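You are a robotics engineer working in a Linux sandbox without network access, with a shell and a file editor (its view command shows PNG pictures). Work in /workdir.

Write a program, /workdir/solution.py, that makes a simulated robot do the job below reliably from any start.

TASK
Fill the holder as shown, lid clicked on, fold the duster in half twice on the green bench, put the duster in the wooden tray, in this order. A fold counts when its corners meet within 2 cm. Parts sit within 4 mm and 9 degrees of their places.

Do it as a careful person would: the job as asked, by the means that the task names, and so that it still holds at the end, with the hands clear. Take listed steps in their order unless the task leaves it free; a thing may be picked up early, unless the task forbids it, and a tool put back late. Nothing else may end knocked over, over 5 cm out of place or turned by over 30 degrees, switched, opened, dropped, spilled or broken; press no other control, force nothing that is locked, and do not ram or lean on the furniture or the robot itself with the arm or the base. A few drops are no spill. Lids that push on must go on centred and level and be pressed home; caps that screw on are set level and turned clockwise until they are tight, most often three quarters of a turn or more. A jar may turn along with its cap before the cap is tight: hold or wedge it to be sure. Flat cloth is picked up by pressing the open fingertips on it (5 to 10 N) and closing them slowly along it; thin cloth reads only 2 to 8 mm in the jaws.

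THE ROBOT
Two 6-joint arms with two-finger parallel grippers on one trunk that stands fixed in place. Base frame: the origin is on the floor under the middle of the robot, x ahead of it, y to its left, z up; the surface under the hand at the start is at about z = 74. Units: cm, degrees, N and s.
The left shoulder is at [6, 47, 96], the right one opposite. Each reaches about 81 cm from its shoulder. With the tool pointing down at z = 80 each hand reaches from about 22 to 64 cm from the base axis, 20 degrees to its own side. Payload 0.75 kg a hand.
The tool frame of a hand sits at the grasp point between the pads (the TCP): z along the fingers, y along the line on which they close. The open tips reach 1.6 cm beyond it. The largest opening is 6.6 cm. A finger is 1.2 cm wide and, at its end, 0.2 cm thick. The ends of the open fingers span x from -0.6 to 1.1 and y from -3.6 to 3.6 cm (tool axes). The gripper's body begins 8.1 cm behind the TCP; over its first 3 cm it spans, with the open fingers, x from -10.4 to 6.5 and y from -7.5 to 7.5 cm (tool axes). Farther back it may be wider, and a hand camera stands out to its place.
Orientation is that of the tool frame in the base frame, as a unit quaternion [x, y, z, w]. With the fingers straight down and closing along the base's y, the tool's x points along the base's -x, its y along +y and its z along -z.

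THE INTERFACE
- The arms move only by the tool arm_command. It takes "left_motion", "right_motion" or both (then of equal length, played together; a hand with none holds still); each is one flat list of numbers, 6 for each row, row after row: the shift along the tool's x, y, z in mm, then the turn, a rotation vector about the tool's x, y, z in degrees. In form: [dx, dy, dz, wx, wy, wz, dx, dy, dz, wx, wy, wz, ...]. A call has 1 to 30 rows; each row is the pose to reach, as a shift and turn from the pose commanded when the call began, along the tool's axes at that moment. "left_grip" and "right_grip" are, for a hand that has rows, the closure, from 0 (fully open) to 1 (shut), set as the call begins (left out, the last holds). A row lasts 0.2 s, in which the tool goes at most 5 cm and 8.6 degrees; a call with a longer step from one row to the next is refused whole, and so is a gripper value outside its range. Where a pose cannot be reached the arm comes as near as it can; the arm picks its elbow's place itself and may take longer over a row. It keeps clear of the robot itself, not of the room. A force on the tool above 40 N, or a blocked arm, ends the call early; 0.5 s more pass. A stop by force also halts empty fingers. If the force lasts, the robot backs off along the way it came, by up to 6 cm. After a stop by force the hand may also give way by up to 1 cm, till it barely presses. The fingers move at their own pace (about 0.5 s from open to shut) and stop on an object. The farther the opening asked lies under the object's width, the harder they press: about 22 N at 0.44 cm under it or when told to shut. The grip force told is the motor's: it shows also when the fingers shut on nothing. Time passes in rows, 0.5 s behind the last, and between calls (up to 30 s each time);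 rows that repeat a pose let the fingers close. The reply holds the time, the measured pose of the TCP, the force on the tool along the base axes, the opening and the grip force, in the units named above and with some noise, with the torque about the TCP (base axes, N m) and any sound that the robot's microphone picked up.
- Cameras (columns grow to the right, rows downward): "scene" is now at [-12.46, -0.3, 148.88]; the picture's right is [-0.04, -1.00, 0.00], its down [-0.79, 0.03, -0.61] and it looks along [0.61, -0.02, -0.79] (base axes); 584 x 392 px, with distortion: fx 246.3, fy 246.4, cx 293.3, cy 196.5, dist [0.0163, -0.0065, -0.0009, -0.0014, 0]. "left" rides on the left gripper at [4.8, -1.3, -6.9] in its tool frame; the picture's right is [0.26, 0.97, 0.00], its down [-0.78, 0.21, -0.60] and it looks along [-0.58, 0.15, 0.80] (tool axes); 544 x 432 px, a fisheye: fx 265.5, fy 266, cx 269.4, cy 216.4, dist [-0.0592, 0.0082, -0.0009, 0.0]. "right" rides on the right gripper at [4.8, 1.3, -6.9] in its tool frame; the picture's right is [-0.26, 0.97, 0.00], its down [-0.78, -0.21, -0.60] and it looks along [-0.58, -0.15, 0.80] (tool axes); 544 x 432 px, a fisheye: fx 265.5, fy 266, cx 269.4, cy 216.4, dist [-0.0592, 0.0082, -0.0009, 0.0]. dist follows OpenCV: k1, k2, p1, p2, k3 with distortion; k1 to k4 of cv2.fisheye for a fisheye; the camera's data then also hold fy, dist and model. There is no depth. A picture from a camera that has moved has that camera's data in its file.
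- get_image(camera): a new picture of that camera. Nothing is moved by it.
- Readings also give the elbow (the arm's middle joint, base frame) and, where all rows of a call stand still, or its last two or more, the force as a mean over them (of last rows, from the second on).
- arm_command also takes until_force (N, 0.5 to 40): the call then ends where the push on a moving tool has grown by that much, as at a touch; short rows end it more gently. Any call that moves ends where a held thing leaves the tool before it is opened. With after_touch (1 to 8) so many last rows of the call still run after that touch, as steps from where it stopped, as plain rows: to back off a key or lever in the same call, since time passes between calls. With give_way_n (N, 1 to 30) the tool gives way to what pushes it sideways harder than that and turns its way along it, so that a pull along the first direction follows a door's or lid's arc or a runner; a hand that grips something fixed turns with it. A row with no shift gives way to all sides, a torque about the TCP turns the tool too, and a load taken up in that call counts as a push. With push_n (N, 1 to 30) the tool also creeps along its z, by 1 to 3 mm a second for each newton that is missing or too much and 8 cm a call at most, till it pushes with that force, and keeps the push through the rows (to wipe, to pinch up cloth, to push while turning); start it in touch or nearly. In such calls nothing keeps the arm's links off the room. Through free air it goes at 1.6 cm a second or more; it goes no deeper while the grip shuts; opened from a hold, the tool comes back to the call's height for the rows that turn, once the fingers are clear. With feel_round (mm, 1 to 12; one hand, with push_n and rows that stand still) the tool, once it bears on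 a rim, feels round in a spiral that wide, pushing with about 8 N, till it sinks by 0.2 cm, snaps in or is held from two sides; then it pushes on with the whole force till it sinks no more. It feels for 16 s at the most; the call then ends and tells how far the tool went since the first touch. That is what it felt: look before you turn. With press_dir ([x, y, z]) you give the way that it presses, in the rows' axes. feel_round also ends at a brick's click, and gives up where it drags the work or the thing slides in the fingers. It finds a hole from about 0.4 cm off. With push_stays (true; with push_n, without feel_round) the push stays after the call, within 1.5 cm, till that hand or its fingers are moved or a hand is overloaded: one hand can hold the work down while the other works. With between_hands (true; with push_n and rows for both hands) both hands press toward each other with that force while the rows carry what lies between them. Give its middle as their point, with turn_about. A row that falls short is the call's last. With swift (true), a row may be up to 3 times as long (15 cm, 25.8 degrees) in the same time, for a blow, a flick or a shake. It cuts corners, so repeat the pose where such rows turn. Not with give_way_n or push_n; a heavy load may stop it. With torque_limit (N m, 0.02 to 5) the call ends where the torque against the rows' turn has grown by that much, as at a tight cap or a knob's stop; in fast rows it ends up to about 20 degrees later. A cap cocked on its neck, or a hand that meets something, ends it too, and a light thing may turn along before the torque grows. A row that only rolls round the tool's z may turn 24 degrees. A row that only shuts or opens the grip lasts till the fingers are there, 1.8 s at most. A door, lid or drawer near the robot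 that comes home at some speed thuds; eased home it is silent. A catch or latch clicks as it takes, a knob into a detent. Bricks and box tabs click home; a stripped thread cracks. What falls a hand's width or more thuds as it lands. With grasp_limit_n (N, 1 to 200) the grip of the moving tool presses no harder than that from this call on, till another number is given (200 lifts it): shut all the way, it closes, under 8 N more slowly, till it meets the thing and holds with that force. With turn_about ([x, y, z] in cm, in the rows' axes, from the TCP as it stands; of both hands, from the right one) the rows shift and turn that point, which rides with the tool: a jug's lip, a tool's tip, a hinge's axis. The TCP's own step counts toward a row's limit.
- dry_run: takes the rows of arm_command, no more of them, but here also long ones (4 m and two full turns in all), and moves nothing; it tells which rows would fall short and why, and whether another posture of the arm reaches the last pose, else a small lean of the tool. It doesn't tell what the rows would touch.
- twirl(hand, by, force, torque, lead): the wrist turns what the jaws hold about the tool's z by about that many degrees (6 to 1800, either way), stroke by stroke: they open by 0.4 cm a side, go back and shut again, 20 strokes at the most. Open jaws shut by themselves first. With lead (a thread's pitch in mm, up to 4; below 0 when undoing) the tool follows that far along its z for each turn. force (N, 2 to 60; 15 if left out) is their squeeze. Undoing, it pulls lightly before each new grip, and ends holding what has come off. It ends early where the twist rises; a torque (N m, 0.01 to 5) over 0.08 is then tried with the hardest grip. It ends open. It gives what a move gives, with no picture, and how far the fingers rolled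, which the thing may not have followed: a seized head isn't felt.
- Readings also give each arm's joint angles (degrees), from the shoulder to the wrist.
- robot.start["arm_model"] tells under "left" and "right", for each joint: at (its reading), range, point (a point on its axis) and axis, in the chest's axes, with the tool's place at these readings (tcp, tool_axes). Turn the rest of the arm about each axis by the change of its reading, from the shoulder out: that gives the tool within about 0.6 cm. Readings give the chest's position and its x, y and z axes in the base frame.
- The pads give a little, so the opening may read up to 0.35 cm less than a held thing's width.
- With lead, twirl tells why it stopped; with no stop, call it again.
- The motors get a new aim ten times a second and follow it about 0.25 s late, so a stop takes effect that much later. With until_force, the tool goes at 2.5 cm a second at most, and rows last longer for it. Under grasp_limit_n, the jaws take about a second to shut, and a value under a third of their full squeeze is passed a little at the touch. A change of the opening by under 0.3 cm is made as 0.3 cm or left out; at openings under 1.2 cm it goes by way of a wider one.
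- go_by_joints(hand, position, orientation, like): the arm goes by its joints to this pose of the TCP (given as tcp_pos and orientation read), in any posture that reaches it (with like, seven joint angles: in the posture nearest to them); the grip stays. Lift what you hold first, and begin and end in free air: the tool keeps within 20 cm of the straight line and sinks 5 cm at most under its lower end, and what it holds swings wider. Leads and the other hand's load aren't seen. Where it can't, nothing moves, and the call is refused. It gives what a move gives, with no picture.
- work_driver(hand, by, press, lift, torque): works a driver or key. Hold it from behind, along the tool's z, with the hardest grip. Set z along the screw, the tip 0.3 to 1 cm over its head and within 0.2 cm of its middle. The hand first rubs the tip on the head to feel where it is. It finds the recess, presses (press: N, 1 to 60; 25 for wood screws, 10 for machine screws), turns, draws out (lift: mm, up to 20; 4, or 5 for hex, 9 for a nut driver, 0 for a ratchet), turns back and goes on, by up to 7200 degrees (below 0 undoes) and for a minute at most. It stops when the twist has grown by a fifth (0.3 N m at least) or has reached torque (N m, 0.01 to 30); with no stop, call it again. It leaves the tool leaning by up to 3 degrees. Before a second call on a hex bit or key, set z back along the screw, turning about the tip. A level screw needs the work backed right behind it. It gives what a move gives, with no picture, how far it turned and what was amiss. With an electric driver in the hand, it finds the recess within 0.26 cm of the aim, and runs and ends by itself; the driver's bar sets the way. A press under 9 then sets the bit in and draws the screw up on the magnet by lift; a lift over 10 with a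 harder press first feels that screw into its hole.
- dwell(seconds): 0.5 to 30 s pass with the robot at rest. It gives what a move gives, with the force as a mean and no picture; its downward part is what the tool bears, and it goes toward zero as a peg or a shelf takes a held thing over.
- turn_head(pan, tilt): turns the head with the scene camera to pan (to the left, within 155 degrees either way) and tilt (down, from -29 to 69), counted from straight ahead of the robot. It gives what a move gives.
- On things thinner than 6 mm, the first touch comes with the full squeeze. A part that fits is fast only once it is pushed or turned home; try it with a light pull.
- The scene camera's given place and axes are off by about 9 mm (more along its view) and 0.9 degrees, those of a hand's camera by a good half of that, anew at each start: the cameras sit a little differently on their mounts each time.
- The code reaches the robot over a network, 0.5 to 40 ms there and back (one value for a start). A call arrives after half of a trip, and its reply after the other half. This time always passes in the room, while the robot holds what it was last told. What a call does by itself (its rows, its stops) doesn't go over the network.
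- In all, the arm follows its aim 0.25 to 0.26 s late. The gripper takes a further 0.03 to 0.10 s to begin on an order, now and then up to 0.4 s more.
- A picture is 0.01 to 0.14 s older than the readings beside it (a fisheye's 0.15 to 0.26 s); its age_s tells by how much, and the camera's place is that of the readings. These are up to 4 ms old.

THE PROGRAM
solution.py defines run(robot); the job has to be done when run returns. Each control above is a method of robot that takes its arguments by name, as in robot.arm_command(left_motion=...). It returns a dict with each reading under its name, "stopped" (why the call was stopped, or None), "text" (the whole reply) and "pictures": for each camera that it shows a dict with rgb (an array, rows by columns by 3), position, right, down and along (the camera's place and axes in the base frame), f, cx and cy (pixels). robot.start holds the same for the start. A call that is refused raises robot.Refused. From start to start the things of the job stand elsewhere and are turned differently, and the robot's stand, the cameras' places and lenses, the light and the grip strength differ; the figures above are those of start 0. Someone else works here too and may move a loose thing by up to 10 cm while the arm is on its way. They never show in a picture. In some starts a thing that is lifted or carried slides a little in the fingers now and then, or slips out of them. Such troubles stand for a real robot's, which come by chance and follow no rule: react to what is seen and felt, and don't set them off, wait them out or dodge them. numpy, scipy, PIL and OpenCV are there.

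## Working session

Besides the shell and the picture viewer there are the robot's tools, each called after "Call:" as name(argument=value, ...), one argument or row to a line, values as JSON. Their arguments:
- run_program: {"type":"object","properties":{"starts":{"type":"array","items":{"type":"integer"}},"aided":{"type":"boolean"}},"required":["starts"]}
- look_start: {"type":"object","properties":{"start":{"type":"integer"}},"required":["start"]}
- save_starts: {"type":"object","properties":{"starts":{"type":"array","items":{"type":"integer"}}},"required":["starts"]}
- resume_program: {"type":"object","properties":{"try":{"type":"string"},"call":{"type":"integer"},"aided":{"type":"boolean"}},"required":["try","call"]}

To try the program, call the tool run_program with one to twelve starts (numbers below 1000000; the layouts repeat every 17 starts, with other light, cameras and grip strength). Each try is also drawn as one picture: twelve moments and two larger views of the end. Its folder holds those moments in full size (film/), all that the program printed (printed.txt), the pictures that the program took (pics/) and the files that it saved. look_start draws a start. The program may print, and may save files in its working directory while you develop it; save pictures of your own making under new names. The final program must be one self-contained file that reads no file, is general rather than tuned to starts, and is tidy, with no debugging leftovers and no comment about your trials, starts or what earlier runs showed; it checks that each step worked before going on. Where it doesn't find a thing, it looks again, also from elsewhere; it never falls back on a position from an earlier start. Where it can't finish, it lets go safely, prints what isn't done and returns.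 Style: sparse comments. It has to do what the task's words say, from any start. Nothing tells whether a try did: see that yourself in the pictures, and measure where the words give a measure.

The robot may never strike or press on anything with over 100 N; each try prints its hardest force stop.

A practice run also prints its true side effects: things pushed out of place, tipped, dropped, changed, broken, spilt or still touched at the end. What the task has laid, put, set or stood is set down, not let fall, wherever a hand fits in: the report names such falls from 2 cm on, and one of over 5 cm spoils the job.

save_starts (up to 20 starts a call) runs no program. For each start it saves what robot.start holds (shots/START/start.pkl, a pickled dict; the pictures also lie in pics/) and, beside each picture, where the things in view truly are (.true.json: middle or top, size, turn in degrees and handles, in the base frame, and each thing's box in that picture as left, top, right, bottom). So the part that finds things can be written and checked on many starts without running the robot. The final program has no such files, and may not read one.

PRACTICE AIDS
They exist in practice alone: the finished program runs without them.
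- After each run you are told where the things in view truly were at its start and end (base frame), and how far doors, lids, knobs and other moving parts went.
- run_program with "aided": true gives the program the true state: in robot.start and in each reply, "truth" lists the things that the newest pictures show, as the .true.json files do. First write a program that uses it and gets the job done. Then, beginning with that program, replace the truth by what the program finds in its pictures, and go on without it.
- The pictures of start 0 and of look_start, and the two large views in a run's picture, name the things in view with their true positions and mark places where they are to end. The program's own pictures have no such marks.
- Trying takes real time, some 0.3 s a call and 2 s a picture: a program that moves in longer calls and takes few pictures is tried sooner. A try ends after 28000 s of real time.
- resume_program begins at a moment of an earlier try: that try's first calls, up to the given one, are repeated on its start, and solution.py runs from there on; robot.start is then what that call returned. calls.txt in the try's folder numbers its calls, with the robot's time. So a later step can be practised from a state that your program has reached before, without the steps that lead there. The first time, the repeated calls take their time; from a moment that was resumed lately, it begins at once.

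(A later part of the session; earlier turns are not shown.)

```bash
cd /workdir && cat src/core.py src/cell.py
```

```text
"""Fills the polish holder, folds the duster twice and lays it in the tray (cm, degrees, N)."""
import itertools
from contextlib import suppress

import cv2
import numpy as np
from scipy.spatial import cKDTree
from scipy.spatial.transform import Rotation

BENCH = 74.0
AHEAD, LEFT, UP = np.eye(3)
OPEN = 6.6
TIP = 1.65


class Trouble(Exception):
    """A step that could not be done."""


class Setback(Trouble):
    """A step that went wrong and is worth another try."""


class NoWay(Setback):
    """A move that the arm can't make; nothing has been moved."""


# ---------------------------------------------------------------- geometry

def turn(vector):
    return cv2.Rodrigues(np.radians(np.asarray(vector, float)))[0]


def turn_of(matrix):
    return Rotation.from_matrix(matrix).as_rotvec(degrees=True)


def unit(v):
    v = np.asarray(v, float)
    return v / (np.linalg.norm(v, axis=-1, keepdims=True) + 1e-12)


def heading(v):
    return float(np.degrees(np.arctan2(v[1], v[0])))


def wrap(angle, period=360.0):
    return (angle + period / 2) % period - period / 2


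class Pose:
    def __init__(self, p=(0, 0, 0), R=None):
        self.p = np.array(p, float)
        self.R = np.eye(3) if R is None else np.array(R, float)

    def __matmul__(self, other):
        return Pose(self(other.p), self.R @ other.R)

    def __call__(self, points):
        return np.asarray(points, float) @ self.R.T + self.p

    def inverse(self):
        return Pose(-self.R.T @ self.p, self.R.T)

    def shifted(self, shift):
        return Pose(self.p + shift, self.R)

    def at_height(self, z):
        return Pose([self.p[0], self.p[1], z], self.R)

    def nudged(self, x):
        return Pose(self.p + x[:3], turn(x[3:6]) @ self.R)

    def toward(self, other, share):
        spin = turn_of(other.R @ self.R.T)
        return Pose(self.p + share * (other.p - self.p), turn(share * spin) @ self.R)

    def gap(self, other):
        return np.linalg.norm(other.p - self.p), np.linalg.norm(turn_of(other.R @ self.R.T))


def standing(x, y, yaw=0.0, z=BENCH):
    return Pose([x, y, z], turn([0, 0, yaw]))


def downward(yaw=0.0, lean=0.0):
    """Tool axes with the fingers down, the camera facing yaw and the tips swung that way by lean."""
    return turn([0, 0, yaw]) @ turn([0, -lean, 0]) @ np.diag([-1.0, 1.0, -1.0])


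def line(a, b, step=3.0):
    far, spin = a.gap(b)
    n = int(max(1, np.ceil(far / step), np.ceil(spin / 5.5)))
    return [a.toward(b, (i + 1) / n) for i in range(n)]


# ---------------------------------------------------------------- arms

JOINTS = [0, 1, 3, 4, 5, 6]
DEAD_BAND = np.array([0.27, 0.63, 0.38, 0.04, 0.04, 0.28])
SAG = np.array([0.0, -0.27, 0.0, 0.0, 0.0, 0.0])


class Arm:
    """Kinematics of one arm, with the joint and camera offsets that calibration finds."""

    def __init__(self, start, side):
        model = start["arm_model"][side]
        chest = Pose(start["chest position"], np.array(start["chest axes"]).T)
        self.side = side
        self.zero = np.array(model["at"])[JOINTS]
        self.limits = np.array(model["range"])[JOINTS]
        self.points = chest(np.array(model["point"])[JOINTS])
        self.axes = unit(np.array(model["axis"])[JOINTS] @ chest.R.T)
        tool_axes = Rotation.from_matrix(np.array(model["tool_axes"]).T).as_matrix()
        self.tool = chest @ Pose(model["tcp"], tool_axes)
        self.shoulder = self.points[1]
        self.wrist = self.tool.inverse()(self.points[4])
        self.span = np.linalg.norm(np.diff(self.points[[1, 2, 4]], axis=0), axis=1).sum()
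        self.offsets = np.zeros(6)
        self.lag = np.zeros(6)
        self.read(start)
        self.mount = self.forward(self.q).inverse() @ camera_pose(start["pictures"][side])
        self.eye = self.mount

    def read(self, reply):
        side = self.side
        told = Pose(reply[side + "_tcp_pos"], Rotation.from_quat(reply[side + "_orientation"]).as_matrix())
        self.q = self.solve(told, np.array(reply[side + "_joint angles"])[JOINTS])[0]
        self.width = reply[side + "_width"]
        self.force = np.array(reply.get(side + "_mean force", reply[side + "_wrist_force"]))

    def chain(self, q):
        frame, axes, points = Pose(), [], []
        for axis, point, angle in zip(self.axes, self.points, q - self.zero):
            axes.append(frame.R @ axis)
            points.append(frame(point))
            R = turn(axis * angle)
            frame = frame @ Pose(point - R @ point, R)
        return frame @ self.tool, np.array(axes), np.array(points)

    def forward(self, q):
        return self.chain(q)[0]

    def solve(self, goal, q):
        q = np.array(q, float)
        for _ in range(40):
            pose, axes, points = self.chain(q)
            J = np.c_[np.cross(axes, pose.p - points), 10 * axes].T
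            error = np.r_[goal.p - pose.p, 10 * np.radians(turn_of(goal.R @ pose.R.T))]
            if np.abs(error).max() < 2e-3:
                return q, True
            step = np.degrees(np.linalg.solve(J.T @ J + 0.02 * np.eye(6), J.T @ error))
            q += step * min(1.0, 20.0 / np.abs(step).max())
        return q, False

    @property
    def pose(self):
        return self.forward(self.q + self.offsets)

    def posture(self, pose, seed=None, easy=False):
        """Joint readings that put the tool at pose, or None; easy leaves room for corrections."""
        if not self.spans([pose], 0.0):
            return None
        if seed is None:
            waist = heading(pose.p - self.shoulder) - heading(self.tool.p - self.shoulder)
            seed = np.array([self.zero[0] + waist * self.axes[0][2], 25, 85, 0, 70, 0.0])
            seed[5] = wrap(turn_of(self.forward(seed).R.T @ pose.R)[2] * (self.axes[5] @ self.tool.R[:, 2]))
        q, found = self.solve(pose, seed + self.offsets)
        q = q - self.offsets
        spare = np.array([8, 4, 8, 12, 12, 12]) if easy else 1.5
        inside = (q > self.limits[:, 0] + spare).all() and (q < self.limits[:, 1] - spare).all()
        return q if found and inside and q[2] > (26 if easy else 9) and q[4] > (18 if easy else 8) else None

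    def spans(self, poses, spare=0.75):
        return all(np.linalg.norm(pose(self.wrist) - self.shoulder) < self.span - spare for pose in poses)

    def keeps_to(self, poses):
        """Whether the arm can go through the poses without changing its posture."""
        q = None
        for pose in poses:
            q = self.posture(pose, q)
            if q is None or np.abs(q - self.limits.mean(1))[-1] > np.ptp(self.limits[-1]) / 2 - 10:
                return False
        return True

    def joint_path(self, poses, q=None):
        path, q = [], self.q if q is None else q
        for pose in poses:
            q = self.posture(pose, q)
            if q is None:
                raise NoWay(f"the {self.side} hand can't reach {pose.p.round(1)}")
            path.append(q)
        return path

    def rows(self, path, settle):
        """Rows that lead each joint by its dead band, so that the tool itself follows the path."""
        last, lead, aims = self.q, np.zeros(6), []
        for q in path:
            lead = np.where(np.abs(q - last) > 0.02, np.sign(q - last) * DEAD_BAND, lead)
            aims.append(q + lead)
            last = q
        if settle:
            aims += [aims[-1], aims[-1], last]
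        return self.aiming(aims)

    def aiming(self, aims):
        base = self.forward(self.q + self.lag + SAG).inverse()
        steps = [base @ self.forward(aim + SAG) for aim in aims]
        self.aim = aims[-1]
        return [float(v) for s in steps for v in np.r_[10 * s.p, turn_of(s.R)]]


def camera_pose(picture):
    axes = np.array([picture["right"], picture["down"], picture["along"]]).T
    return Pose(picture["position"], Rotation.from_matrix(axes).as_matrix())


class Rig:
    def __init__(self, robot):
        self.robot = robot
        self.left, self.right = Arm(robot.start, "left"), Arm(robot.start, "right")
        self.arms = (self.left, self.right)
        self.heard = ""

    def call(self, control, **arguments):
        try:
            reply = getattr(self.robot, control)(**arguments)
        except self.robot.Refused as refusal:
            raise Trouble(f"{control} was refused: {refusal}")
        for arm in self.arms:
            arm.read(reply)
        self.heard += str(reply.get("heard") or "")
        return reply

    def play(self, paths, settle=True, pressing=False, **options):
        """Runs joint paths of equal length; pressing keeps what the arms fell short as their lag."""
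        count = len(next(iter(paths.values())))
        for first in range(0, count, 26):
            final = first + 26 >= count
            motions = {arm.side + "_motion": arm.rows(path[first:first + 26], settle and final)
                       for arm, path in paths.items()}
            before = {arm: arm.q for arm in paths}
            reply = self.call("arm_command", **motions, **options)
            for arm, path in paths.items():
                if reply["stopped"]:
                    arm.lag = np.clip(arm.q - before[arm], -DEAD_BAND, DEAD_BAND)
                elif pressing or not (settle and final):
                    arm.lag = arm.aim - arm.q
                else:
                    arm.lag = np.clip(0.4 * (arm.aim - arm.q), -0.2, 0.2)
            if reply["stopped"]:
                break
        return reply

    def aim(self, arm, aims):
        """Gives the motors these angles as they are, to press with."""
        reply = self.call("arm_command", **{arm.side + "_motion": arm.aiming(aims)})
        arm.lag = np.zeros(6) if reply["stopped"] else arm.aim - arm.q
        return reply

    def follow(self, arm, poses, step=3.0, **options):
        path, last = [], arm.pose
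        for pose in poses:
            path += line(last, pose, step)
            last = pose
        return self.play({arm: arm.joint_path(path)}, **options)

    def together(self, goals, step=1.5, **options):
        """Moves the hands through their lists of poses in step with each other."""
        paths = {arm: [arm.pose] for arm in goals}
        for poses in zip(*goals.values()):
            n = max(len(line(path[-1], pose, step)) for path, pose in zip(paths.values(), poses))
            for path, pose in zip(paths.values(), poses):
                path += [path[-1].toward(pose, (i + 1) / n) for i in range(n)]
        return self.play({arm: arm.joint_path(path[1:]) for arm, path in paths.items()}, **options)

    def go(self, arm, *poses, within=None, **options):
        before = arm.force
        reply = self.follow(arm, poses, **options)
        for _ in range(4 if within else 0):
            far, spin = arm.pose.gap(poses[-1])
            if reply["stopped"] or far + spin / 8 < within or np.linalg.norm(arm.force - before) > 8:
                break
            reply = self.follow(arm, poses[-1:])
        return reply

    def grip(self, arms, width, **options):
        for arm in [arms] if isinstance(arms, Arm) else arms:
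            options.update({arm.side + "_motion": [0.0] * 6, arm.side + "_grip": float(np.clip(1 - width / OPEN, 0, 1))})
        return self.call("arm_command", **options)

    def push(self, arm, force, rows, **options):
        """Bears straight down with that force while the rows stand still."""
        down = [float(v) for v in -UP @ arm.pose.R]
        reply = self.call("arm_command", **{arm.side + "_motion": [0.0] * 6 * rows}, push_n=force, press_dir=down, **options)
        arm.lag = np.zeros(6)
        return reply


# ---------------------------------------------------------------- the bench and what stands on it

HEADROOM = 89.5


def lattice(xs, ys, zs, spacing=1.1):
    axes = [np.linspace(low, high, 1 + int(np.ceil((high - low) / spacing))) for low, high in (xs, ys)]
    return np.array(np.meshgrid(*axes, zs)).reshape(3, -1).T


def hand_points(width):
    """Points over the gripper, its camera and the wrist, in the tool frame."""
    levels = [row[2] for row in FINGER][::-1]
    xs, ys = (np.array([row[i] for row in FINGER])[::-1] for i in (0, 1))
    finger = np.array([[x, y + width / 2, z] for z in np.arange(TIP, -6.6, -0.68)
                       for x in np.linspace(*(np.interp(z, levels, column) for column in xs.T), 4)
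                       for y in (np.interp(z, levels, column) for column in ys.T)])
    rail, lens = lattice((-1.8, 1.9), (-7.7, 7.7), [-7.1, -9.9]), lattice((4, 6.5), (-3, 3), [-6.6])
    bracket, box = lattice((-3.6, -2.5), (-2.6, 2.6), [-8.1]), lattice((-10.8, -5), (-2.7, 2.7), [-9.3])
    return np.vstack([finger, finger * (1, -1, 1), rail, lens, bracket, box, lattice((-11.5, 4), (-3, 3), [-12, -18], 3)])


def off_trunk(points):
    return np.maximum(points[:, 0] - 18, points[:, 2] - 83.5).min()


def lying(part, spot, yaw):
    """The part on its side over spot, its top toward yaw."""
    R = turn([0, 0, yaw]) @ turn([0, 90, 0])
    return Pose(spot + part.radius * UP - part.height / 2 * R[:, 2], R)


def is_lying(pose):
    return pose.R[2, 2] < 0.7


class Cell:
    """What the robot knows of the bench, and the moves that keep clear of it."""

    def __init__(self, robot):
        self.robot = robot
        self.rig = Rig(robot)
        self.holder, self.tray, self.leaflet = Holder(), Tray(), Leaflet()
        self.parts = make_parts()
        self.seated = []
        self.survey = None

    def bodies(self, *without):
        return [body for body in (self.holder, self.tray, self.leaflet, *self.parts)
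                if body.pose is not None and body not in without]

    def clutter(self):
        return self.bodies(self.holder, self.tray, self.leaflet)

    def look(self, arm=None):
        camera = arm.side if arm else "scene"
        view = View(self.robot.get_image(camera=camera)["pictures"][camera], arm)
        if self.survey and not arm:
            view.pose = self.survey.head_pose(view)
        return view

    def clearance(self, poses, points, *without):
        spots = np.concatenate([pose(points) for pose in poses])
        gaps = [body.depth_outside(body.pose.inverse()(spots)).min() for body in self.bodies(*without)]
        return min([off_trunk(spots)] + gaps)

    def leg(self, arm, q, goal, points, load, floor):
        """A joint path from q up, across and down, at the lowest height over floor that clears everything."""
        start = arm.forward(q + arm.offsets)
        for height in np.arange(max(floor, min(start.p[2], goal.p[2])), 108, 1.0):
            up, over = (pose.at_height(max(height, pose.p[2])) for pose in (start, goal))
            first, last = arm.posture(up, q) if height > start.p[2] else q, arm.posture(over)
            if first is None or last is None:
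                continue
            poses = [arm.forward(first + (last - first) * s + arm.offsets) for s in np.linspace(0, 1, 33)]
            far, spin = 32 * np.max([a.gap(b) for a, b in zip(poses, poses[1:])], 0)
            n = int(np.ceil(max(far / 3.5, spin / 6.5, np.abs(last - first).max() / 6, 1)))
            low = min(pose(points)[:, 2].min() for pose in poses)
            if low > max(BENCH + 1.2, floor - 3.5) and self.clearance(poses, points, load) > 1.3:
                rise = arm.joint_path(line(start, up), q) if height > start.p[2] + 0.3 else []
                fall = arm.joint_path(line(over, goal), last) if height > goal.p[2] + 0.3 else []
                return rise + [first + (last - first) * i / n for i in range(n + 1)] + fall

    def route(self, arm, goal, load, floor):
        """The direct way to goal, else one by a place nearer to the shoulder, where the arm can rise higher."""
        points = hand_points(arm.width)
        if load:
            points = np.r_[points, load.held(load.solid())]
        path = self.leg(arm, arm.q, goal, points, load, floor)
        for end, yaw in [(end, yaw) for yaw in (0, 35, -35, 70, -70) for end in (goal, arm.pose)]:
            if path:
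                return path
            via = end.shifted(11 * turn([0, 0, yaw]) @ unit((arm.shoulder - end.p) * (1, 1, 0)))
            if arm.posture(via) is not None and self.clearance(line(via.at_height(100), via, 1.5), points, load) > 1.3:
                first = self.leg(arm, arm.q, via, points, load, floor)
                second = first and self.leg(arm, first[-1], goal, points, load, floor)
                path = second and first + second
        raise NoWay(f"the {arm.side} hand has no clear way to {goal.p.round(1)}")

    def travel(self, arm, goal, load=None, floor=HEADROOM, **options):
        return self.rig.play({arm: self.route(arm, goal, load, floor)}, **options)

    def vantage(self, arm, spot, yaw=0.0, lean=0.0):
        """Moves to the nearest free pose to the one given, and takes a picture there."""
        back = unit((arm.shoulder - spot) * (1, 1, 0))
        for retreat in (0, 2, -2, 4, -4, 6, -6, 9, -9, 12, 16, 20):
            pose = Pose(spot + retreat * back, downward(yaw, lean))
            if arm.spans([pose], 1.5) and arm.posture(pose) is not None and self.clearance([pose], hand_points(OPEN)) > 2.5:
                with suppress(NoWay):
                    self.travel(arm, pose)
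                    break
        return self.look(arm)

    def park(self, *arms):
        for arm in arms:
            self.travel(arm, Pose([30, 1.1 * arm.shoulder[1], 102], downward()))

    # ------------------------------------------------------------ first looks

    def find_fixture(self, body, view, xs, ys, yaws):
        others = self.bodies(body)
        score, pose = search(body, [view], xs, ys, [turn([0, 0, yaw]) for yaw in yaws], others=others)
        pose = search_near(body, [view], pose, 1.5, 0.5, range(-6, 7, 2), others)[1]
        fits = [Fit(body, [view], pose, [2, 2, 1.5, 1, 1, 5], reaches) for reaches in ((8, 6, 4, 3, 2, 1.5), (4, 3, 2, 1.5))]
        fit = max(fits, key=lambda fit: fit.support)
        print(body.name, round(score, 2), round(fit.support, 2), fit.pose.p)
        if score > 0.1 and fit.support > 0.5:
            body.pose = standing(*view.on_plane(fit.pose.p, BENCH)[:2], heading(fit.pose.R[:, 0]))

    def take_stock(self):
        rig = self.rig
        unsure = [arm for arm in rig.arms if not find_eye(View(self.robot.start["pictures"][arm.side], arm))]
        self.park(*rig.arms)
        for arm in unsure:
            find_eye(self.look(arm))
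        self.survey = Survey(rig.arms)
        for pan, tilt in ((0, 48), (15, 42), (-15, 55)):
            rig.call("turn_head", pan=pan, tilt=tilt)
            view = self.look()
            if self.holder.pose is None:
                self.find_fixture(self.holder, view, np.arange(30, 76), np.arange(-5, 66), range(-40, 41, 10))
            if self.tray.pose is None:
                self.find_fixture(self.tray, view, np.arange(28, 76, 1.5), np.arange(-72, 10, 1.5), range(-45, 45, 9))
            if self.leaflet.pose is None:
                self.find_fixture(self.leaflet, view, np.arange(45, 105, 1.5), np.arange(-10, 70, 2), range(-36, 37, 6))
            for landmark in self.bodies(self.leaflet):
                self.survey.sight(view, landmark)
            if self.holder.pose and self.tray.pose:
                return view
        raise Trouble("the holder or the tray is not to be seen")

    def calibrate(self, arm, own, other):
        """Learns the arm's errors from looks at its own landmark and at the other arm's."""
        views, seen = [], 0
        for landmark, stations in (own, other):
            for x, y, z, yaw, lean in stations:
                views.append(self.vantage(arm, landmark.pose.p + (x, y, z), yaw, lean))
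                if self.survey.sight(views[-1], landmark, rough=seen < 3):
                    seen += 1
                    self.survey.solve()
            if seen < 3:
                raise Trouble(f"the {arm.side} hand's camera can't make out the {landmark.name}")
        print(arm.side, seen, arm.offsets, self.survey.sizes.round(1))
        for view in views:
            view.refresh()
        return views

    # ------------------------------------------------------------ loose parts

    def refine(self, part, views, guess, settled=True):
        """How well the views bear out the part near guess, and its pose there (None if they don't)."""
        others = self.bodies(part, self.leaflet)
        fallen = is_lying(guess)
        spread = [0.5, 0.5, 0.2, 0.4, 0.4, 4 if fallen or part.symmetry else 0.01]
        if fallen and not settled:
            spread[2:5] = 0.6, 6, 6
        yaws = (-8, -4, 0, 4, 8) if fallen and not settled else (0,)
        score, pose = search_near(part, views, guess, 0.6, 0.15, yaws, [o for o in others if o in self.parts])
        yaws = range(-45, 45, 15) if part.symmetry and not (fallen or settled) else (0,)
        starts = [guess] + [spun(part, pose, yaw) for yaw in yaws]
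        fit = best_fit(Fit(part, views, start, spread, (5, 3, 2, 2), others, part.height / 2 * UP) for start in starts)
        print("  refine", part.name, score, fit.support, fit.expected, fit.pose.p, fit.pose.R[:, 2] if fallen else heading(fit.pose.R[:, 0]))
        return score + fit.support, fit.pose if score > 0 and fit.support > 0.4 and score + fit.support > 0.8 else None

    def locate(self, part, views):
        """Looks for the part on the bench and on the holder, standing or else lying."""
        part.pose, holder = None, self.holder
        x, y, _ = holder.pose.p
        spots = lattice((max(20, x - 40), x + 20), (y - 38, y + 34), [BENCH], 0.7)
        spots[holder.depth_outside(holder.pose.inverse()(spots + UP)) < 0, 2] += holder.height
        others = self.bodies(holder, self.leaflet)
        for other in others:
            spots = spots[other.depth_outside(other.pose.inverse()(spots + 0.6 * UP)) > 0.6 * part.radius]
        scores = appearance(part, np.eye(3), spots, views)[0]
        found = [(0, None)]
        for _ in range(3):
            if max(merit for merit, _ in found) < 1.25:
                spot = spots[scores.argmax()]
                scores[np.linalg.norm(spots - spot, axis=1) < 4] = -1
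                found.append(self.refine(part, views, Pose(spot), False))
        if max(merit for merit, _ in found) < 1.25 and part.height > part.radius:
            green = np.mean([sample(view.likeness("green"), view.project(spots + part.radius * UP)) for view in views], 0)
            guesses = []
            for pose in (lying(part, 0, yaw) for yaw in range(0, 360, 12)):
                feet = spots[green < 0.6] + pose.p
                scores = appearance(part, pose.R, feet, views, others)[0]
                guesses.append((-scores.max(), Pose(feet[scores.argmax()], pose.R)))
            found += [self.refine(part, views, guess, False) for _, guess in sorted(guesses, key=lambda pair: pair[0])[:3]]
        pose = max(found, key=lambda pair: pair[0] * bool(pair[1]))[1]
        if pose and part.symmetry and is_lying(pose) and part.last_seen is not None:
            # A stick's ends look alike; its foot is the one nearer to where it stood.
            pose = min(pose, spun(part, pose, 180), key=lambda p: np.linalg.norm(p.p - part.last_seen))
        if pose:
            part.pose, part.last_seen = pose, pose.p

    def missing(self, parts, view):
        """Those of the parts that ought to show in the view, but don't."""
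        gone = []
        for part in parts:
            others = [other for other in self.bodies(part) if other in self.parts]
            share = appearance(part, part.pose.R, part.pose.p[None], [view], others)[1][0]
            score = search_near(part, [view], part.pose, 0.6, 0.3, others=others)[0]
            print("    review", part.name, share, score) if share > 0.3 and score < 0.3 else None
            if share > 0.4 and score < 0.0:
                gone.append(part)
        return gone
```

```bash
cd /workdir && cat src/fill.py src/cloth.py src/dev.py src/t_all.py src/t_fast.py src/t_fold.py
```

```text
# ---------------------------------------------------------------- filling the holder

FLOOR = 1.0
LID_SEAT = 3.2
CONTACT = np.array([0.3, 0.0, TIP - 0.4])
# How high above its foot each part is gripped, and the opening that this reads.
GRIPS = {"tin": (3.1, 5.1), "lid": (0.8, 5.6), "bottle": (4.8, 3.5), "brush": (7.3, 2.15),
         "pale stick": (5.4, 1.5), "dark stick": (5.4, 1.5)}
LEANS = [0] + [sign * angle for angle in (12, 22, 30, 38, 45, 52, 60, 70, 90) for sign in (1, -1)]
OVERVIEW = [(-8, 0, 26, 0, -20), (-10, 12, 22, -20, -10), (-20, 0, 20, 0, 0), (-10, -12, 22, 20, -10)]


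def opening(part, releasing=False):
    return min(OPEN, GRIPS[part.name][1] + (0.7 if releasing and part.symmetry else 1.8))


def grasp(part, pose, axes):
    """The tool pose that grips the part at pose, with the tool's axes given in the part's frame."""
    raised = max(0.0, 1.05 - part.radius) if is_lying(pose) else 0.0
    return (pose @ Pose(GRIPS[part.name][0] * UP - axes @ CONTACT, axes)).shifted(raised * UP)


def backed_off(part, tool, share=1.0):
    """The tool drawn back from its grip till it is clear of the part."""
    return tool.shifted(-share * (part.height - GRIPS[part.name][0] + 2.5) * tool.R[:, 2])


def holding(part, pose, rise):
    """The tool pose that holds the part at rise above pose."""
    return pose.shifted(rise * UP) @ part.held.inverse()


class Filler:
    def __init__(self, cell):
        self.cell, self.rig, self.arm = cell, cell.rig, cell.rig.left
        self.tin, self.lid = cell.parts[:2]
        self.loose = list(cell.parts)
        self.views = []

    def seat(self, part, holder, entering=False):
        """The part's place; a stick enters tipped a little, which keeps the fingers off the brush."""
        if part is self.lid:
            return holder @ self.cell.holder.pose.inverse() @ self.tin.pose.shifted(LID_SEAT * UP)
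        x, y, _ = Holder.sockets[part.name]
        return holder @ Pose([x, y, FLOOR], turn([3.0 if entering and part.symmetry else 0, 0, 0]))

    # ------------------------------------------------------------ planning

    def best_axes(self, part, pose, width, lean, liked):
        """The room left and the tool's axes in the part's frame, for the best grip at pose with this lean."""
        points, choices = hand_points(width), [(-9, -9, 0)]
        beneath = self.tin if part is self.lid and self.tin not in self.loose and pose.p[2] > BENCH + 3 else None
        for yaw in range(0, 360, 90 if part.symmetry else 10):
            tool = grasp(part, pose, downward(yaw, lean))
            clear = backed_off(part, tool)
            if abs(tool.R[2, 1]) > (0.25 if part.symmetry else 0.09) or tool.R[2, 2] > -0.3:
                continue
            if all(self.arm.posture(step, easy=True) is not None for step in (tool, tool.shifted(4 * UP), clear.at_height(HEADROOM))):
                way = [tool, tool.shifted(3.5 * UP)] + line(tool, clear, 1.3) + line(clear, clear.at_height(HEADROOM), 2.0)
                room = min(self.cell.clearance(way, points, part, beneath), 4 * (tool(points)[:, 2].min() - BENCH) + 0.3)
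                choices.append((min(room, 1.2) - abs(wrap(heading(tool.R[:, 1]) - 90 - liked)) / 300, room, yaw))
        _, room, yaw = max(choices)
        return room, downward(yaw, lean)

    def plan(self, part, start, goal):
        """The tool's axes for the grip and the part's spin at the goal, leaning no more than need be."""
        best, choice = 0.1, None
        for lean in LEANS:
            room, taking = self.best_axes(part, start, opening(part), lean, 40)
            if room > best:
                spare, leaving = self.best_axes(part, goal, opening(part, True), lean, heading(self.cell.holder.pose.R[:, 1]))
                if min(room, spare + 0.4) > best:
                    best, choice = min(room, spare + 0.4), (taking, Pose(R=leaving @ taking.T))
                    print("  plan", lean, spare, room, heading(-(start.R @ taking)[:, 0]), heading(-leaving[:, 0]))
            if best > 0.55:
                break
        return choice

    def free_spots(self, part):
        """Places on the bare bench, well inside the arm's reach, the roomiest first."""
        spots = lattice((26, 60), self.cell.holder.pose.p[1] + np.array([-20, 25]), [BENCH], 2.0)
        spots = spots[np.abs(np.linalg.norm((spots - self.arm.shoulder)[:, :2], axis=1) - 43) < 9]
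        around = spots[:, None] + 5 * ring(12)[0]
        green = np.max([sample(view.likeness("green"), view.project(around)) for view in self.views], 0).mean(1)
        room = np.min([body.depth_outside(body.pose.inverse()(spots + UP)) for body in self.cell.bodies(part)], 0)
        merit = np.minimum(room, 14) - 30 * (1 - green)
        for _ in range(3):
            if merit.max() > 3:
                spot = spots[merit.argmax()]
                merit[np.linalg.norm(spots - spot, axis=1) < 8] = 0
                yield spot

    def staging(self, part, seat):
        """A pose on the bench that the part can be brought to, and seated from, and the plan to bring it there."""
        spots = list(self.free_spots(part))
        goals = [Pose(spot) for spot in spots]
        if is_lying(part.pose):
            goals += [lying(part, spot, heading(self.arm.shoulder - spot) + yaw) for yaw in (0, 45, -45, 90, -90) for spot in spots]
        for goal in goals:
            plan = self.plan(part, part.pose, goal)
            if plan and (any(self.plan(part, goal, Pose(spot)) for spot in spots) if is_lying(goal) else self.plan(part, goal, seat)):
                return goal, plan
        raise Setback(f"there is no room for the hand at the {part.name}")

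    # ------------------------------------------------------------ seeing

    def find_parts(self, views):
        self.views = views
        for part in self.loose:
            part.pose = None
        for part in self.loose:
            self.cell.locate(part, views)

    def overview(self):
        return [self.cell.vantage(self.arm, self.cell.holder.pose.p + row[:3], *row[3:]) for row in OVERVIEW]

    def holder_in(self, view):
        """Where the holder is as this view has it."""
        cell, known = self.cell, self.cell.holder.pose
        fit = Fit(cell.holder, [view], known, [0.3] * 6, (6, 4, 2.5, 2), cell.bodies(cell.holder, cell.leaflet),
                  known.inverse()(view.pose.p))
        return fit.pose if fit.support > 0.5 else known

    def measure(self, part):
        """Takes a picture, and from it how the part lies in the fingers if that has changed."""
        view = self.cell.look(self.arm)
        known, grip = view.tool @ part.held, part.held.inverse()(CONTACT)
        support = Fit(part, [view], known, [1e-3] * 6, (2,)).support
        if support < 0.75 * part.support:
            spread = [0.3] * 3 + [5] * 3
            fit = best_fit(Fit(part, [view], known, spread, reaches, pivot=grip) for reaches in ((8, 5, 3, 2, 2), (4, 3, 2, 2)))
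            print("    refit", support, fit.support, fit.expected)
            if fit.support > max(support + 0.15, 0.5) or part.support > 1:
                part.held, part.support = view.tool.inverse() @ fit.pose, fit.support
        part.pose = view.tool @ part.held
        print("  measure %.2f" % support, "held", part.held.p, (part.pose.R[:2, 2] * 57.3), DEV(self, part))
        return view

    def sits(self, part, views):
        """Whether the views show the part in its place; if so, that is taken as its pose."""
        cell = self.cell
        seat = self.seat(part, self.holder_in(views[0]) if len(views) == 1 else cell.holder.pose)
        spread = [0.3, 0.3, 0.5, 3, 3, 4 if part.symmetry else 0.01]
        others = cell.bodies(part, cell.leaflet)
        fit = best_fit(Fit(part, views, seat, spread, reaches, others) for reaches in ((8, 5, 3, 2, 2), (3, 2, 2)))
        miss = fit.pose.p - seat.p
        print("  seated", part.name, fit.support, miss, fit.pose.R[:2, 2] * 57.3, DEV(self, part))
        if fit.support < 0.45 or np.abs(miss).max() > 0.6 or fit.pose.R[2, 2] < 0.99:
            return False
        part.pose = self.seat(part, cell.holder.pose).shifted(np.clip(miss, -0.12, 0.12) * (1, 1, 0))
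        return True

    # ------------------------------------------------------------ handling

    def check_hold(self, part, reply=None):
        part.last_seen = (self.arm.pose @ part.held).p
        if abs(self.arm.width - GRIPS[part.name][1]) > 0.35 or reply and reply["stopped"]:
            raise Setback(f"the {part.name} is not held as it should be")

    def let_go(self, part):
        arm = self.arm
        self.rig.grip(arm, max(opening(part, True), min(arm.width + 0.7, OPEN)))
        for goal in (backed_off(part, arm.pose), arm.pose.shifted(6 * UP + 2 * unit(arm.shoulder - arm.pose.p))):
            if arm.posture(goal, arm.q) is not None:
                return self.rig.go(arm, goal, step=1.5)

    def pick(self, part, axes, wary):
        cell, arm, rig = self.cell, self.arm, self.rig
        rig.grip(arm, opening(part))
        cell.travel(arm, backed_off(part, grasp(part, part.pose, axes)).at_height(HEADROOM))
        for share in (0.85, 0.0, 0.0):
            view = cell.look(arm)
            others = [other for other in self.loose if other is not part and other.pose]
            part.pose = cell.refine(part, [view], part.pose)[1]
            if part.pose is None or wary and cell.missing(others, view):
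                raise Setback("the parts no longer stand where they stood")
            goal = backed_off(part, grasp(part, part.pose, axes), share)
            if rig.go(arm, goal, within=0.15, step=1.5, until_force=12)["stopped"]:
                raise Setback(f"the hand met something on its way to the {part.name}")
        rig.grip(arm, 0, grasp_limit_n=20)
        part.held, part.support = arm.pose.inverse() @ part.pose, np.inf
        print("  width", arm.width, "held", part.held.p)
        self.check_hold(part)
        self.check_hold(part, rig.go(arm, arm.pose.shifted(1.5 * UP), step=1.0))
        self.measure(part)

    def lower(self, part, pose):
        """Lowers the part toward pose till it touches, and tells how far above it that is."""
        # The lid is only laid on here; it is pressed home with the fingertips.
        rise = 0.2 if part is self.lid and pose.p[2] > BENCH + 3 else -0.4
        self.rig.go(self.arm, holding(part, pose, rise), step=0.15, until_force=6)
        self.check_hold(part)
        return (self.arm.pose @ part.held).p[2] - pose.p[2]

    def set_down(self, part, pose):
        self.check_hold(part, self.cell.travel(self.arm, holding(part, pose, 2.0), part, 0))
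        self.measure(part)
        self.check_hold(part, self.rig.go(self.arm, holding(part, pose, 1.0), within=0.2))
        self.lower(part, pose)
        self.let_go(part)

    def insert(self, part, spin):
        cell, arm, rig = self.cell, self.arm, self.rig
        depth = self.tin.height - LID_SEAT if part is self.lid else Holder.height - FLOOR

        def see_seat():
            return self.seat(part, self.holder_in(self.measure(part)), True) @ spin

        self.check_hold(part, cell.travel(arm, holding(part, self.seat(part, cell.holder.pose, True) @ spin, depth + 2.0), part, 0))
        for attempt in range(4):
            seat = see_seat()
            for tries in range(8):
                self.check_hold(part, rig.go(arm, holding(part, seat, depth + 0.45)))
                seat = see_seat()
                miss = part.pose.p - seat.p
                print("    off", miss)
                if np.hypot(*miss[:2]) < 0.1 + 0.015 * tries and miss[2] < depth + 0.75:
                    break
            if self.lower(part, seat) > 0.45:
                rig.push(arm, 6, 5, feel_round=4)
                print("  felt", (arm.pose @ part.held).p - seat.p, arm.force)
            if see_seat().p[2] + 0.45 > part.pose.p[2]:
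                return self.let_go(part)
            rig.go(arm, arm.pose.shifted(1.2 * UP))
        raise Setback(f"the {part.name} does not go in")

    def press_lid(self):
        arm, rig = self.arm, self.rig
        R = arm.pose.R
        touch = Pose(self.lid.pose.p + self.lid.height * UP - R @ (CONTACT[0], 0, TIP), R)
        rig.grip(arm, 0)
        rig.go(arm, touch.shifted(1.2 * UP), within=0.2)
        early, rig.heard = rig.heard, ""
        rig.go(arm, touch.shifted(-0.6 * UP), step=0.15, until_force=6)
        for force in (14, 22, 30):
            rig.push(arm, force, 10)
            print("  pushed", force, arm.force, arm.pose.p - touch.p, DEV(self, self.lid))
            if "snap" in rig.heard:
                break
        rig.go(arm, touch.shifted(3.0 * UP), step=1.0)
        if "snap" not in early + rig.heard:
            raise Setback("the lid has not clicked on")

    def install(self, part, wary):
        if part.pose is None:
            raise Setback(f"the {part.name} is not to be seen")
        seat = self.seat(part, self.cell.holder.pose, True)
        plan = None if is_lying(part.pose) else self.plan(part, part.pose, seat)
        if not plan:
            goal, (axes, spin) = self.staging(part, seat)
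            print("  staging", goal.p, goal.R[:, 2])
            self.pick(part, axes, wary)
            self.set_down(part, goal @ spin)
            raise Setback(f"the {part.name} has to be taken anew")
        self.pick(part, plan[0], wary)
        self.rig.heard = ""
        self.insert(part, plan[1])
        if not self.sits(part, [self.cell.look(self.arm)]):
            raise Setback(f"the {part.name} is not in its place")
        if part is self.lid:
            self.press_lid()

    def fill(self, views):
        cell, arm = self.cell, self.arm
        self.find_parts(views)
        setbacks = 0
        while self.loose:
            part = self.loose[0]
            print(part.name, "#", cell.robot.n)
            try:
                self.install(part, setbacks == 0)
                self.loose.remove(part)
                setbacks = 0
            except Setback as setback:
                print("  SETBACK", setback, "#", cell.robot.n, arm.width)
                setbacks += 1
                if setbacks > 7:
                    raise
                if arm.pose.p[2] < HEADROOM - 1:
                    self.let_go(part)
                self.rig.grip(arm, OPEN)
                part.pose = None
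                self.find_parts(self.overview())
        views = self.overview()
        for part in cell.parts:
            self.sits(part, views)


# ---------------------------------------------------------------- the duster

FINGERTIP = np.array([0.3, 0.0, TIP])
HEEL = np.array([0.78, 0.0, TIP])
STIFFNESS = 700.0
YELLOWNESS = np.float32([-0.6, 1, 0])


class Outline:
    """The duster's border as one view shows it, taken as lying at the height z."""

    def __init__(self, view, others, z=BENCH + 0.15):
        spacing = 0.125 if view.arm else 0.25
        xs, ys = np.arange(12, 90, spacing), np.arange(-76, 42, spacing)
        grid = np.dstack([*np.meshgrid(xs, ys), np.full((len(ys), len(xs)), z)])
        pixels = view.project(grid)
        seen = sample(view.free & (1 - covered(view, others)), pixels, cv2.INTER_NEAREST)
        yellow = seen * sample(view.tones @ YELLOWNESS, pixels)
        sure = (yellow > 0.27) & (sample(view.likeness("yellow"), pixels) > 0.5)
        mask = (yellow > 0.15) | (yellow > 0.07) & (sample(view.likeness("sheen"), pixels) > 0.5)
        mask = cv2.morphologyEx(mask.astype(np.uint8), cv2.MORPH_OPEN, np.ones((3, 3), np.uint8))
        count, labels = cv2.connectedComponents(mask)
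        votes = np.bincount(labels[sure & (mask > 0)], minlength=count)
        if votes.max() * spacing ** 2 < 15:
            raise Setback("the duster is not to be seen")
        mask = (votes > (0.05 if view.arm else 0.99) * votes.max())[labels].astype(np.uint8)
        contours = cv2.findContours(mask, cv2.RETR_EXTERNAL, cv2.CHAIN_APPROX_NONE)[0]
        columns, rows = np.vstack(contours)[:, 0].T
        self.points = grid[rows, columns] * (1, 1, 0) + BENCH * UP
        self.clear = cv2.erode(seen, np.ones((7, 7), np.uint8))[rows, columns] > 0
        self.area = sum(cv2.contourArea(contour) for contour in contours) * spacing ** 2
        centre, _, angle = cv2.minAreaRect(self.points[:, :2].astype(np.float32))
        local = standing(*centre, wrap(angle, 90)).inverse()(self.points)
        # Near left, near right, far right, far left.
        self.corners = self.points[[np.argmax(local @ (x, y, 0)) for x, y in ((-1, 1), (-1, -1), (1, -1), (1, 1))]]

    def box(self):
        """The corners, squared up along the far edge; that is a fold line, and straight."""
        a, b = self.corners[2:]
        frame = standing(*(a + b)[:2] / 2, heading(b - a) - 90)
        xs, ys, _ = frame.inverse()(self.points).T
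        near = (np.abs(xs) < 2) & (np.abs(ys) < 0.35 * np.linalg.norm(b - a))
        frame = frame @ Pose(R=turn([0, 0, -np.degrees(np.polyfit(ys[near], xs[near], 1)[0])]))
        xs, ys, _ = frame.inverse()(self.corners).T
        return frame(np.c_[(xs + xs[[1, 0, 3, 2]]) / 2, (ys + ys[::-1]) / 2, np.zeros(4)])

    def lies_within(self, other):
        """Whether all that shows of the duster lies inside the other outline."""
        hull = cv2.convexHull(other.points[:, :2].astype(np.float32))
        return np.mean([cv2.pointPolygonTest(hull, (x, y), True) < -1.0 for x, y, _ in self.points[::3]]) < 0.03

    def crossing(self, origin, way, width=1.5):
        """Where a ray from a point inside leaves the border for good; None where that is hidden."""
        rays = self.points - origin
        along = rays @ way
        near = (np.abs(np.cross(rays, way)[:, 2]) < width) & (along > 0)
        if near.any():
            near &= self.clear & (along > along[near].max() - 1.5)
        return origin + way * np.median(along[near]) if near.sum() > 3 else None


def layer_edges(view, frame, places):
    """How far along the frame's x the lower and the upper layer begin, at these places along its y."""
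    step = 0.05
    xs, ys = np.arange(-1.5, 3.5, step), np.arange(-4, 4.01, 0.1)
    pixels = view.project(frame(np.dstack([*np.meshgrid(xs, ys), np.full((len(ys), len(xs)), 0.1)])))
    yellow = sample(view.tones @ YELLOWNESS, pixels)
    lower = xs[np.argmax(yellow > 0.5 * np.median(yellow[:, -20:]), 1)]
    lower = np.polyval(np.polyfit(ys, lower, 4), ys)
    # The upper layer's edge shows as a thin dark line.
    light = np.log(sample(view.lens["rgb"][..., :2].astype(np.float32).sum(2), pixels) + 20)
    dark = np.minimum(np.roll(light, 4, 1), np.roll(light, -4, 1)) - light
    dark[(xs < lower[:, None] + 0.3) | (xs > xs[-5])] = 0
    lines = [x + slope * ys for x in xs[20:-15] for slope in np.arange(-0.14, 0.15, 0.02)]
    scores = [dark[np.arange(len(ys)), np.clip(np.searchsorted(xs, line), 0, len(xs) - 1)].mean() for line in lines]
    upper = lines[np.argmax(scores)] if max(scores) > 0.022 else lower
    return np.interp(places, ys, lower), np.interp(places, ys, upper)


def bench_edge(view):
    """How far ahead the bench begins."""
    xs, ys = np.arange(12, 45, 0.25), np.arange(-20, 16)
    green = sample(view.likeness("green yellow"), view.project(np.dstack([*np.meshgrid(xs, ys), np.full((len(ys), len(xs)), BENCH)])))
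    return xs[np.argmax(np.cumsum((0.5 - green).mean(0)))]


def fingertips(spot, R):
    return Pose(spot - R @ FINGERTIP, R)


# ---- development only
import pickle, time
STATE = ''
np.set_printoptions(precision=2, suppress=True, linewidth=200)


class Spy:
    def __init__(self, robot):
        self._r = robot; self.start = robot.start; self.Refused = robot.Refused
        self.state = None; self.log = []; self.truth = {}; self.n = 0; self.note(robot.start)

    def note(self, r):
        for t in r.get("truth") or []:
            self.truth[t["name"] + ("_top" if "top" in t else "")] = t

    def __getattr__(self, name):
        def f(**kw):
            r = getattr(self._r, name)(**kw); self.n += 1
            self.note(r)
            self.log.append((name, kw, {k: v for k, v in r.items() if k != "text"}))
            extra = {k: v for k, v in r.items() if v is not None and not k.startswith(("stops so far", "stopped in", "left_", "right_", "chest", "head", "left j", "right j")) and k not in ("t", "text", "truth", "pictures", "taken")}
            if extra: print("   #%d" % self.n, str(extra).replace("the force on the tool changed by as much as was asked", "touch").split("; the commanded")[0].replace("{'stopped': ", ""), extra.get("heard", ""))
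            return r
        return f

    def save(self):
        pickle.dump(dict(start=self.start, log=self.log, state=self.state), open("log.pkl", "wb"))


import builtins
def print(*a, **k):
    with open("debug.txt", "a") as f: builtins.print(*[round(float(x), 2) if isinstance(x, (float, np.floating)) else x for x in a], file=f)
    if a and str(a[0]).startswith(("TROUBLE", "Not done", "Done")): builtins.print(*a)


NAMES = {'tin': 'polish tin', 'lid': 'red lid', 'bottle': 'lemon oil bottle', 'brush': 'round wax brush', 'pale stick': 'pale filler stick', 'dark stick': 'dark filler stick'}


def DEV(f, part):
    T = f.cell.robot.truth
    if NAMES[part.name] not in T or "green bench_top" not in T: return "#%d" % f.cell.robot.n
    t = T[NAMES[part.name]]; b = T["green bench_top"]["top"]
    x, y, _ = Holder.sockets.get(part.name, Holder.sockets["tin"])
    return "#%d true %s tilt %s" % (f.cell.robot.n, np.array(t["centre"]) - [b[0] - 10 + x, b[1] + 34 + y, 74 + part.height / 2], t.get("tilt"))


def dump_state(cell, name="state.pkl"):
    P = lambda p: None if p is None else (p.p, p.R)
    r = cell.rig.call("dwell", seconds=0.5)
    pickle.dump(dict(start=cell.robot.state["start"] if cell.robot.state else cell.robot.start, t=r["t"], key=r["left_tcp_pos"] + r["right_tcp_pos"], n=cell.robot.n, x=cell.survey.x,
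                     arms=[(a.offsets, P(a.eye), a.lag) for a in cell.rig.arms],
                     bodies=[P(b.pose) for b in (cell.holder, cell.tray, cell.leaflet, *cell.parts)]), open(name, "wb"))
    print("state", name, cell.robot.n)


def load_state(spy, S=None):
    import glob
    now = spy.start
    if S is None and STATE: S = pickle.load(open("/workdir/states/%s.pkl" % STATE, "rb"))
    if S is None:
        all = [pickle.load(open(f, "rb")) for f in glob.glob("/workdir/states/*.pkl")]
        S = min(all, key=lambda S: abs(S["t"] - now["t"]) + np.abs(np.array(S["key"]) - (now["left_tcp_pos"] + now["right_tcp_pos"])).sum())
    spy.start = S["start"]; spy.state = S
    cell = Cell(spy)
    cell.survey = Survey(cell.rig.arms); cell.survey.x = S["x"]
    for a, (o, e, lag) in zip(cell.rig.arms, S["arms"]):
        a.offsets, a.eye, a.lag = o, Pose(*e), lag
        a.read(now)
    for b, p in zip((cell.holder, cell.tray, cell.leaflet, *cell.parts), S["bodies"]):
        b.pose = p and Pose(*p)
    spy.start = now
    return cell


def SNAP(f, tag, cams):
    spy = f.cell.robot
    if "duster" not in spy.truth: return print(spy.n, tag, 'w', f.left.width, f.right.width)
    if not tag.startswith("outline"):
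        for c in cams or ("scene",): spy.get_image(camera=c)
    d = spy.truth["duster"]; C = np.array(d["own_corners"]); D = np.linalg.norm(C[:, None] - C, axis=2); Q = C - C[3]
    S = lambda v: ' '.join('%.1f' % a for a in v).replace('-0.0', '0').replace('0.0', '0')
    w = ('w', f.left.width, f.right.width) if tag[:3] in 'pin han gri' else ()
    if D.max() > 20:
        return print(spy.n, tag, 'c3', S(C[3][:2]), 'c0', S(Q[0, :2]), 'c1-2', S((C[1] - C[2])[:2]), 'c2', S(Q[2, :2]), *w)
    if tag != 'hanging': Q = Q @ turn([0, 0, 0 if C[3, 1] > -8 else heading(C.mean(0) - d['centre']) - 135])
    print(spy.n, tag, 'c3', S(C[3][:2]), 'x', S(Q[:3, 0]), 'y', S(Q[:3, 1]), *(('z', S(Q[:3, 2])) if np.abs(Q[:, 2]).max() > 0.45 else ()), 'ALL %.1f' % D.max(), *w)


def DESC(hands):
    return [(round(heading(-t.R[:, 0])), round(np.degrees(np.arcsin(-t.R[2, 0])))) for t in hands.values()]


def run(robot):
    spy = Spy(robot); t0 = time.time()
    try:
        cell = Cell(spy)
        views = prepare(cell)
        try: Filler(cell).fill(views)
        except Trouble as e: print("TROUBLE", e)
        cell.park(cell.rig.left)
        dump_state(cell, 'filled.pkl'); print('time', time.time() - t0)
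        f = Folder(cell)
        f.fold_twice()
        dump_state(cell, 'f2.pkl')
        f.stow()
    except Trouble as e:
        print("TROUBLE", e)
    finally:
        print('time', time.time() - t0)
        spy.save()


def run(robot):
    import glob
    spy = Spy(robot); t0 = time.time()
    try:
        key = lambda s: np.r_[s["left_tcp_pos"], s["right_tcp_pos"], s["pictures"]["scene"]["position"], s["pictures"]["scene"]["f"]]
        all = {int(f.split('/')[-1][:-4]): pickle.load(open(f, "rb")) for f in glob.glob("/workdir/cal/*.pkl")}
        n = min(all, key=lambda n: np.abs(key(all[n]["start"]) - key(robot.start)).sum())
        S = all[n]; S["bodies"][3:] = [None] * 6
        cell = load_state(spy, S)
        for arm in cell.rig.arms: arm.lag = np.zeros(6)
        for starts, v in VARIANTS:
            if n in starts: V.update(v); print("V", v)
        cell.park(*cell.rig.arms)
        f = Folder(cell)
        f.fold_twice()
        if V.get('stow', 1): f.stow()
    except Trouble as e:
        print("TROUBLE", e)
    finally:
        print('time', time.time() - t0)
        spy.save()


def run(robot):
    spy = Spy(robot); t0 = time.time()
    try:
        cell = Cell(spy)
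        views = prepare(cell)
        cell.park(cell.rig.left)
        dump_state(cell, 'filled.pkl')
        f = Folder(cell)
        f.fold_twice(); dump_state(cell, 'f2.pkl')
        f.stow()
    except Trouble as e:
        print("TROUBLE", e)
    finally:
        print('time', time.time() - t0)
        spy.save()
```

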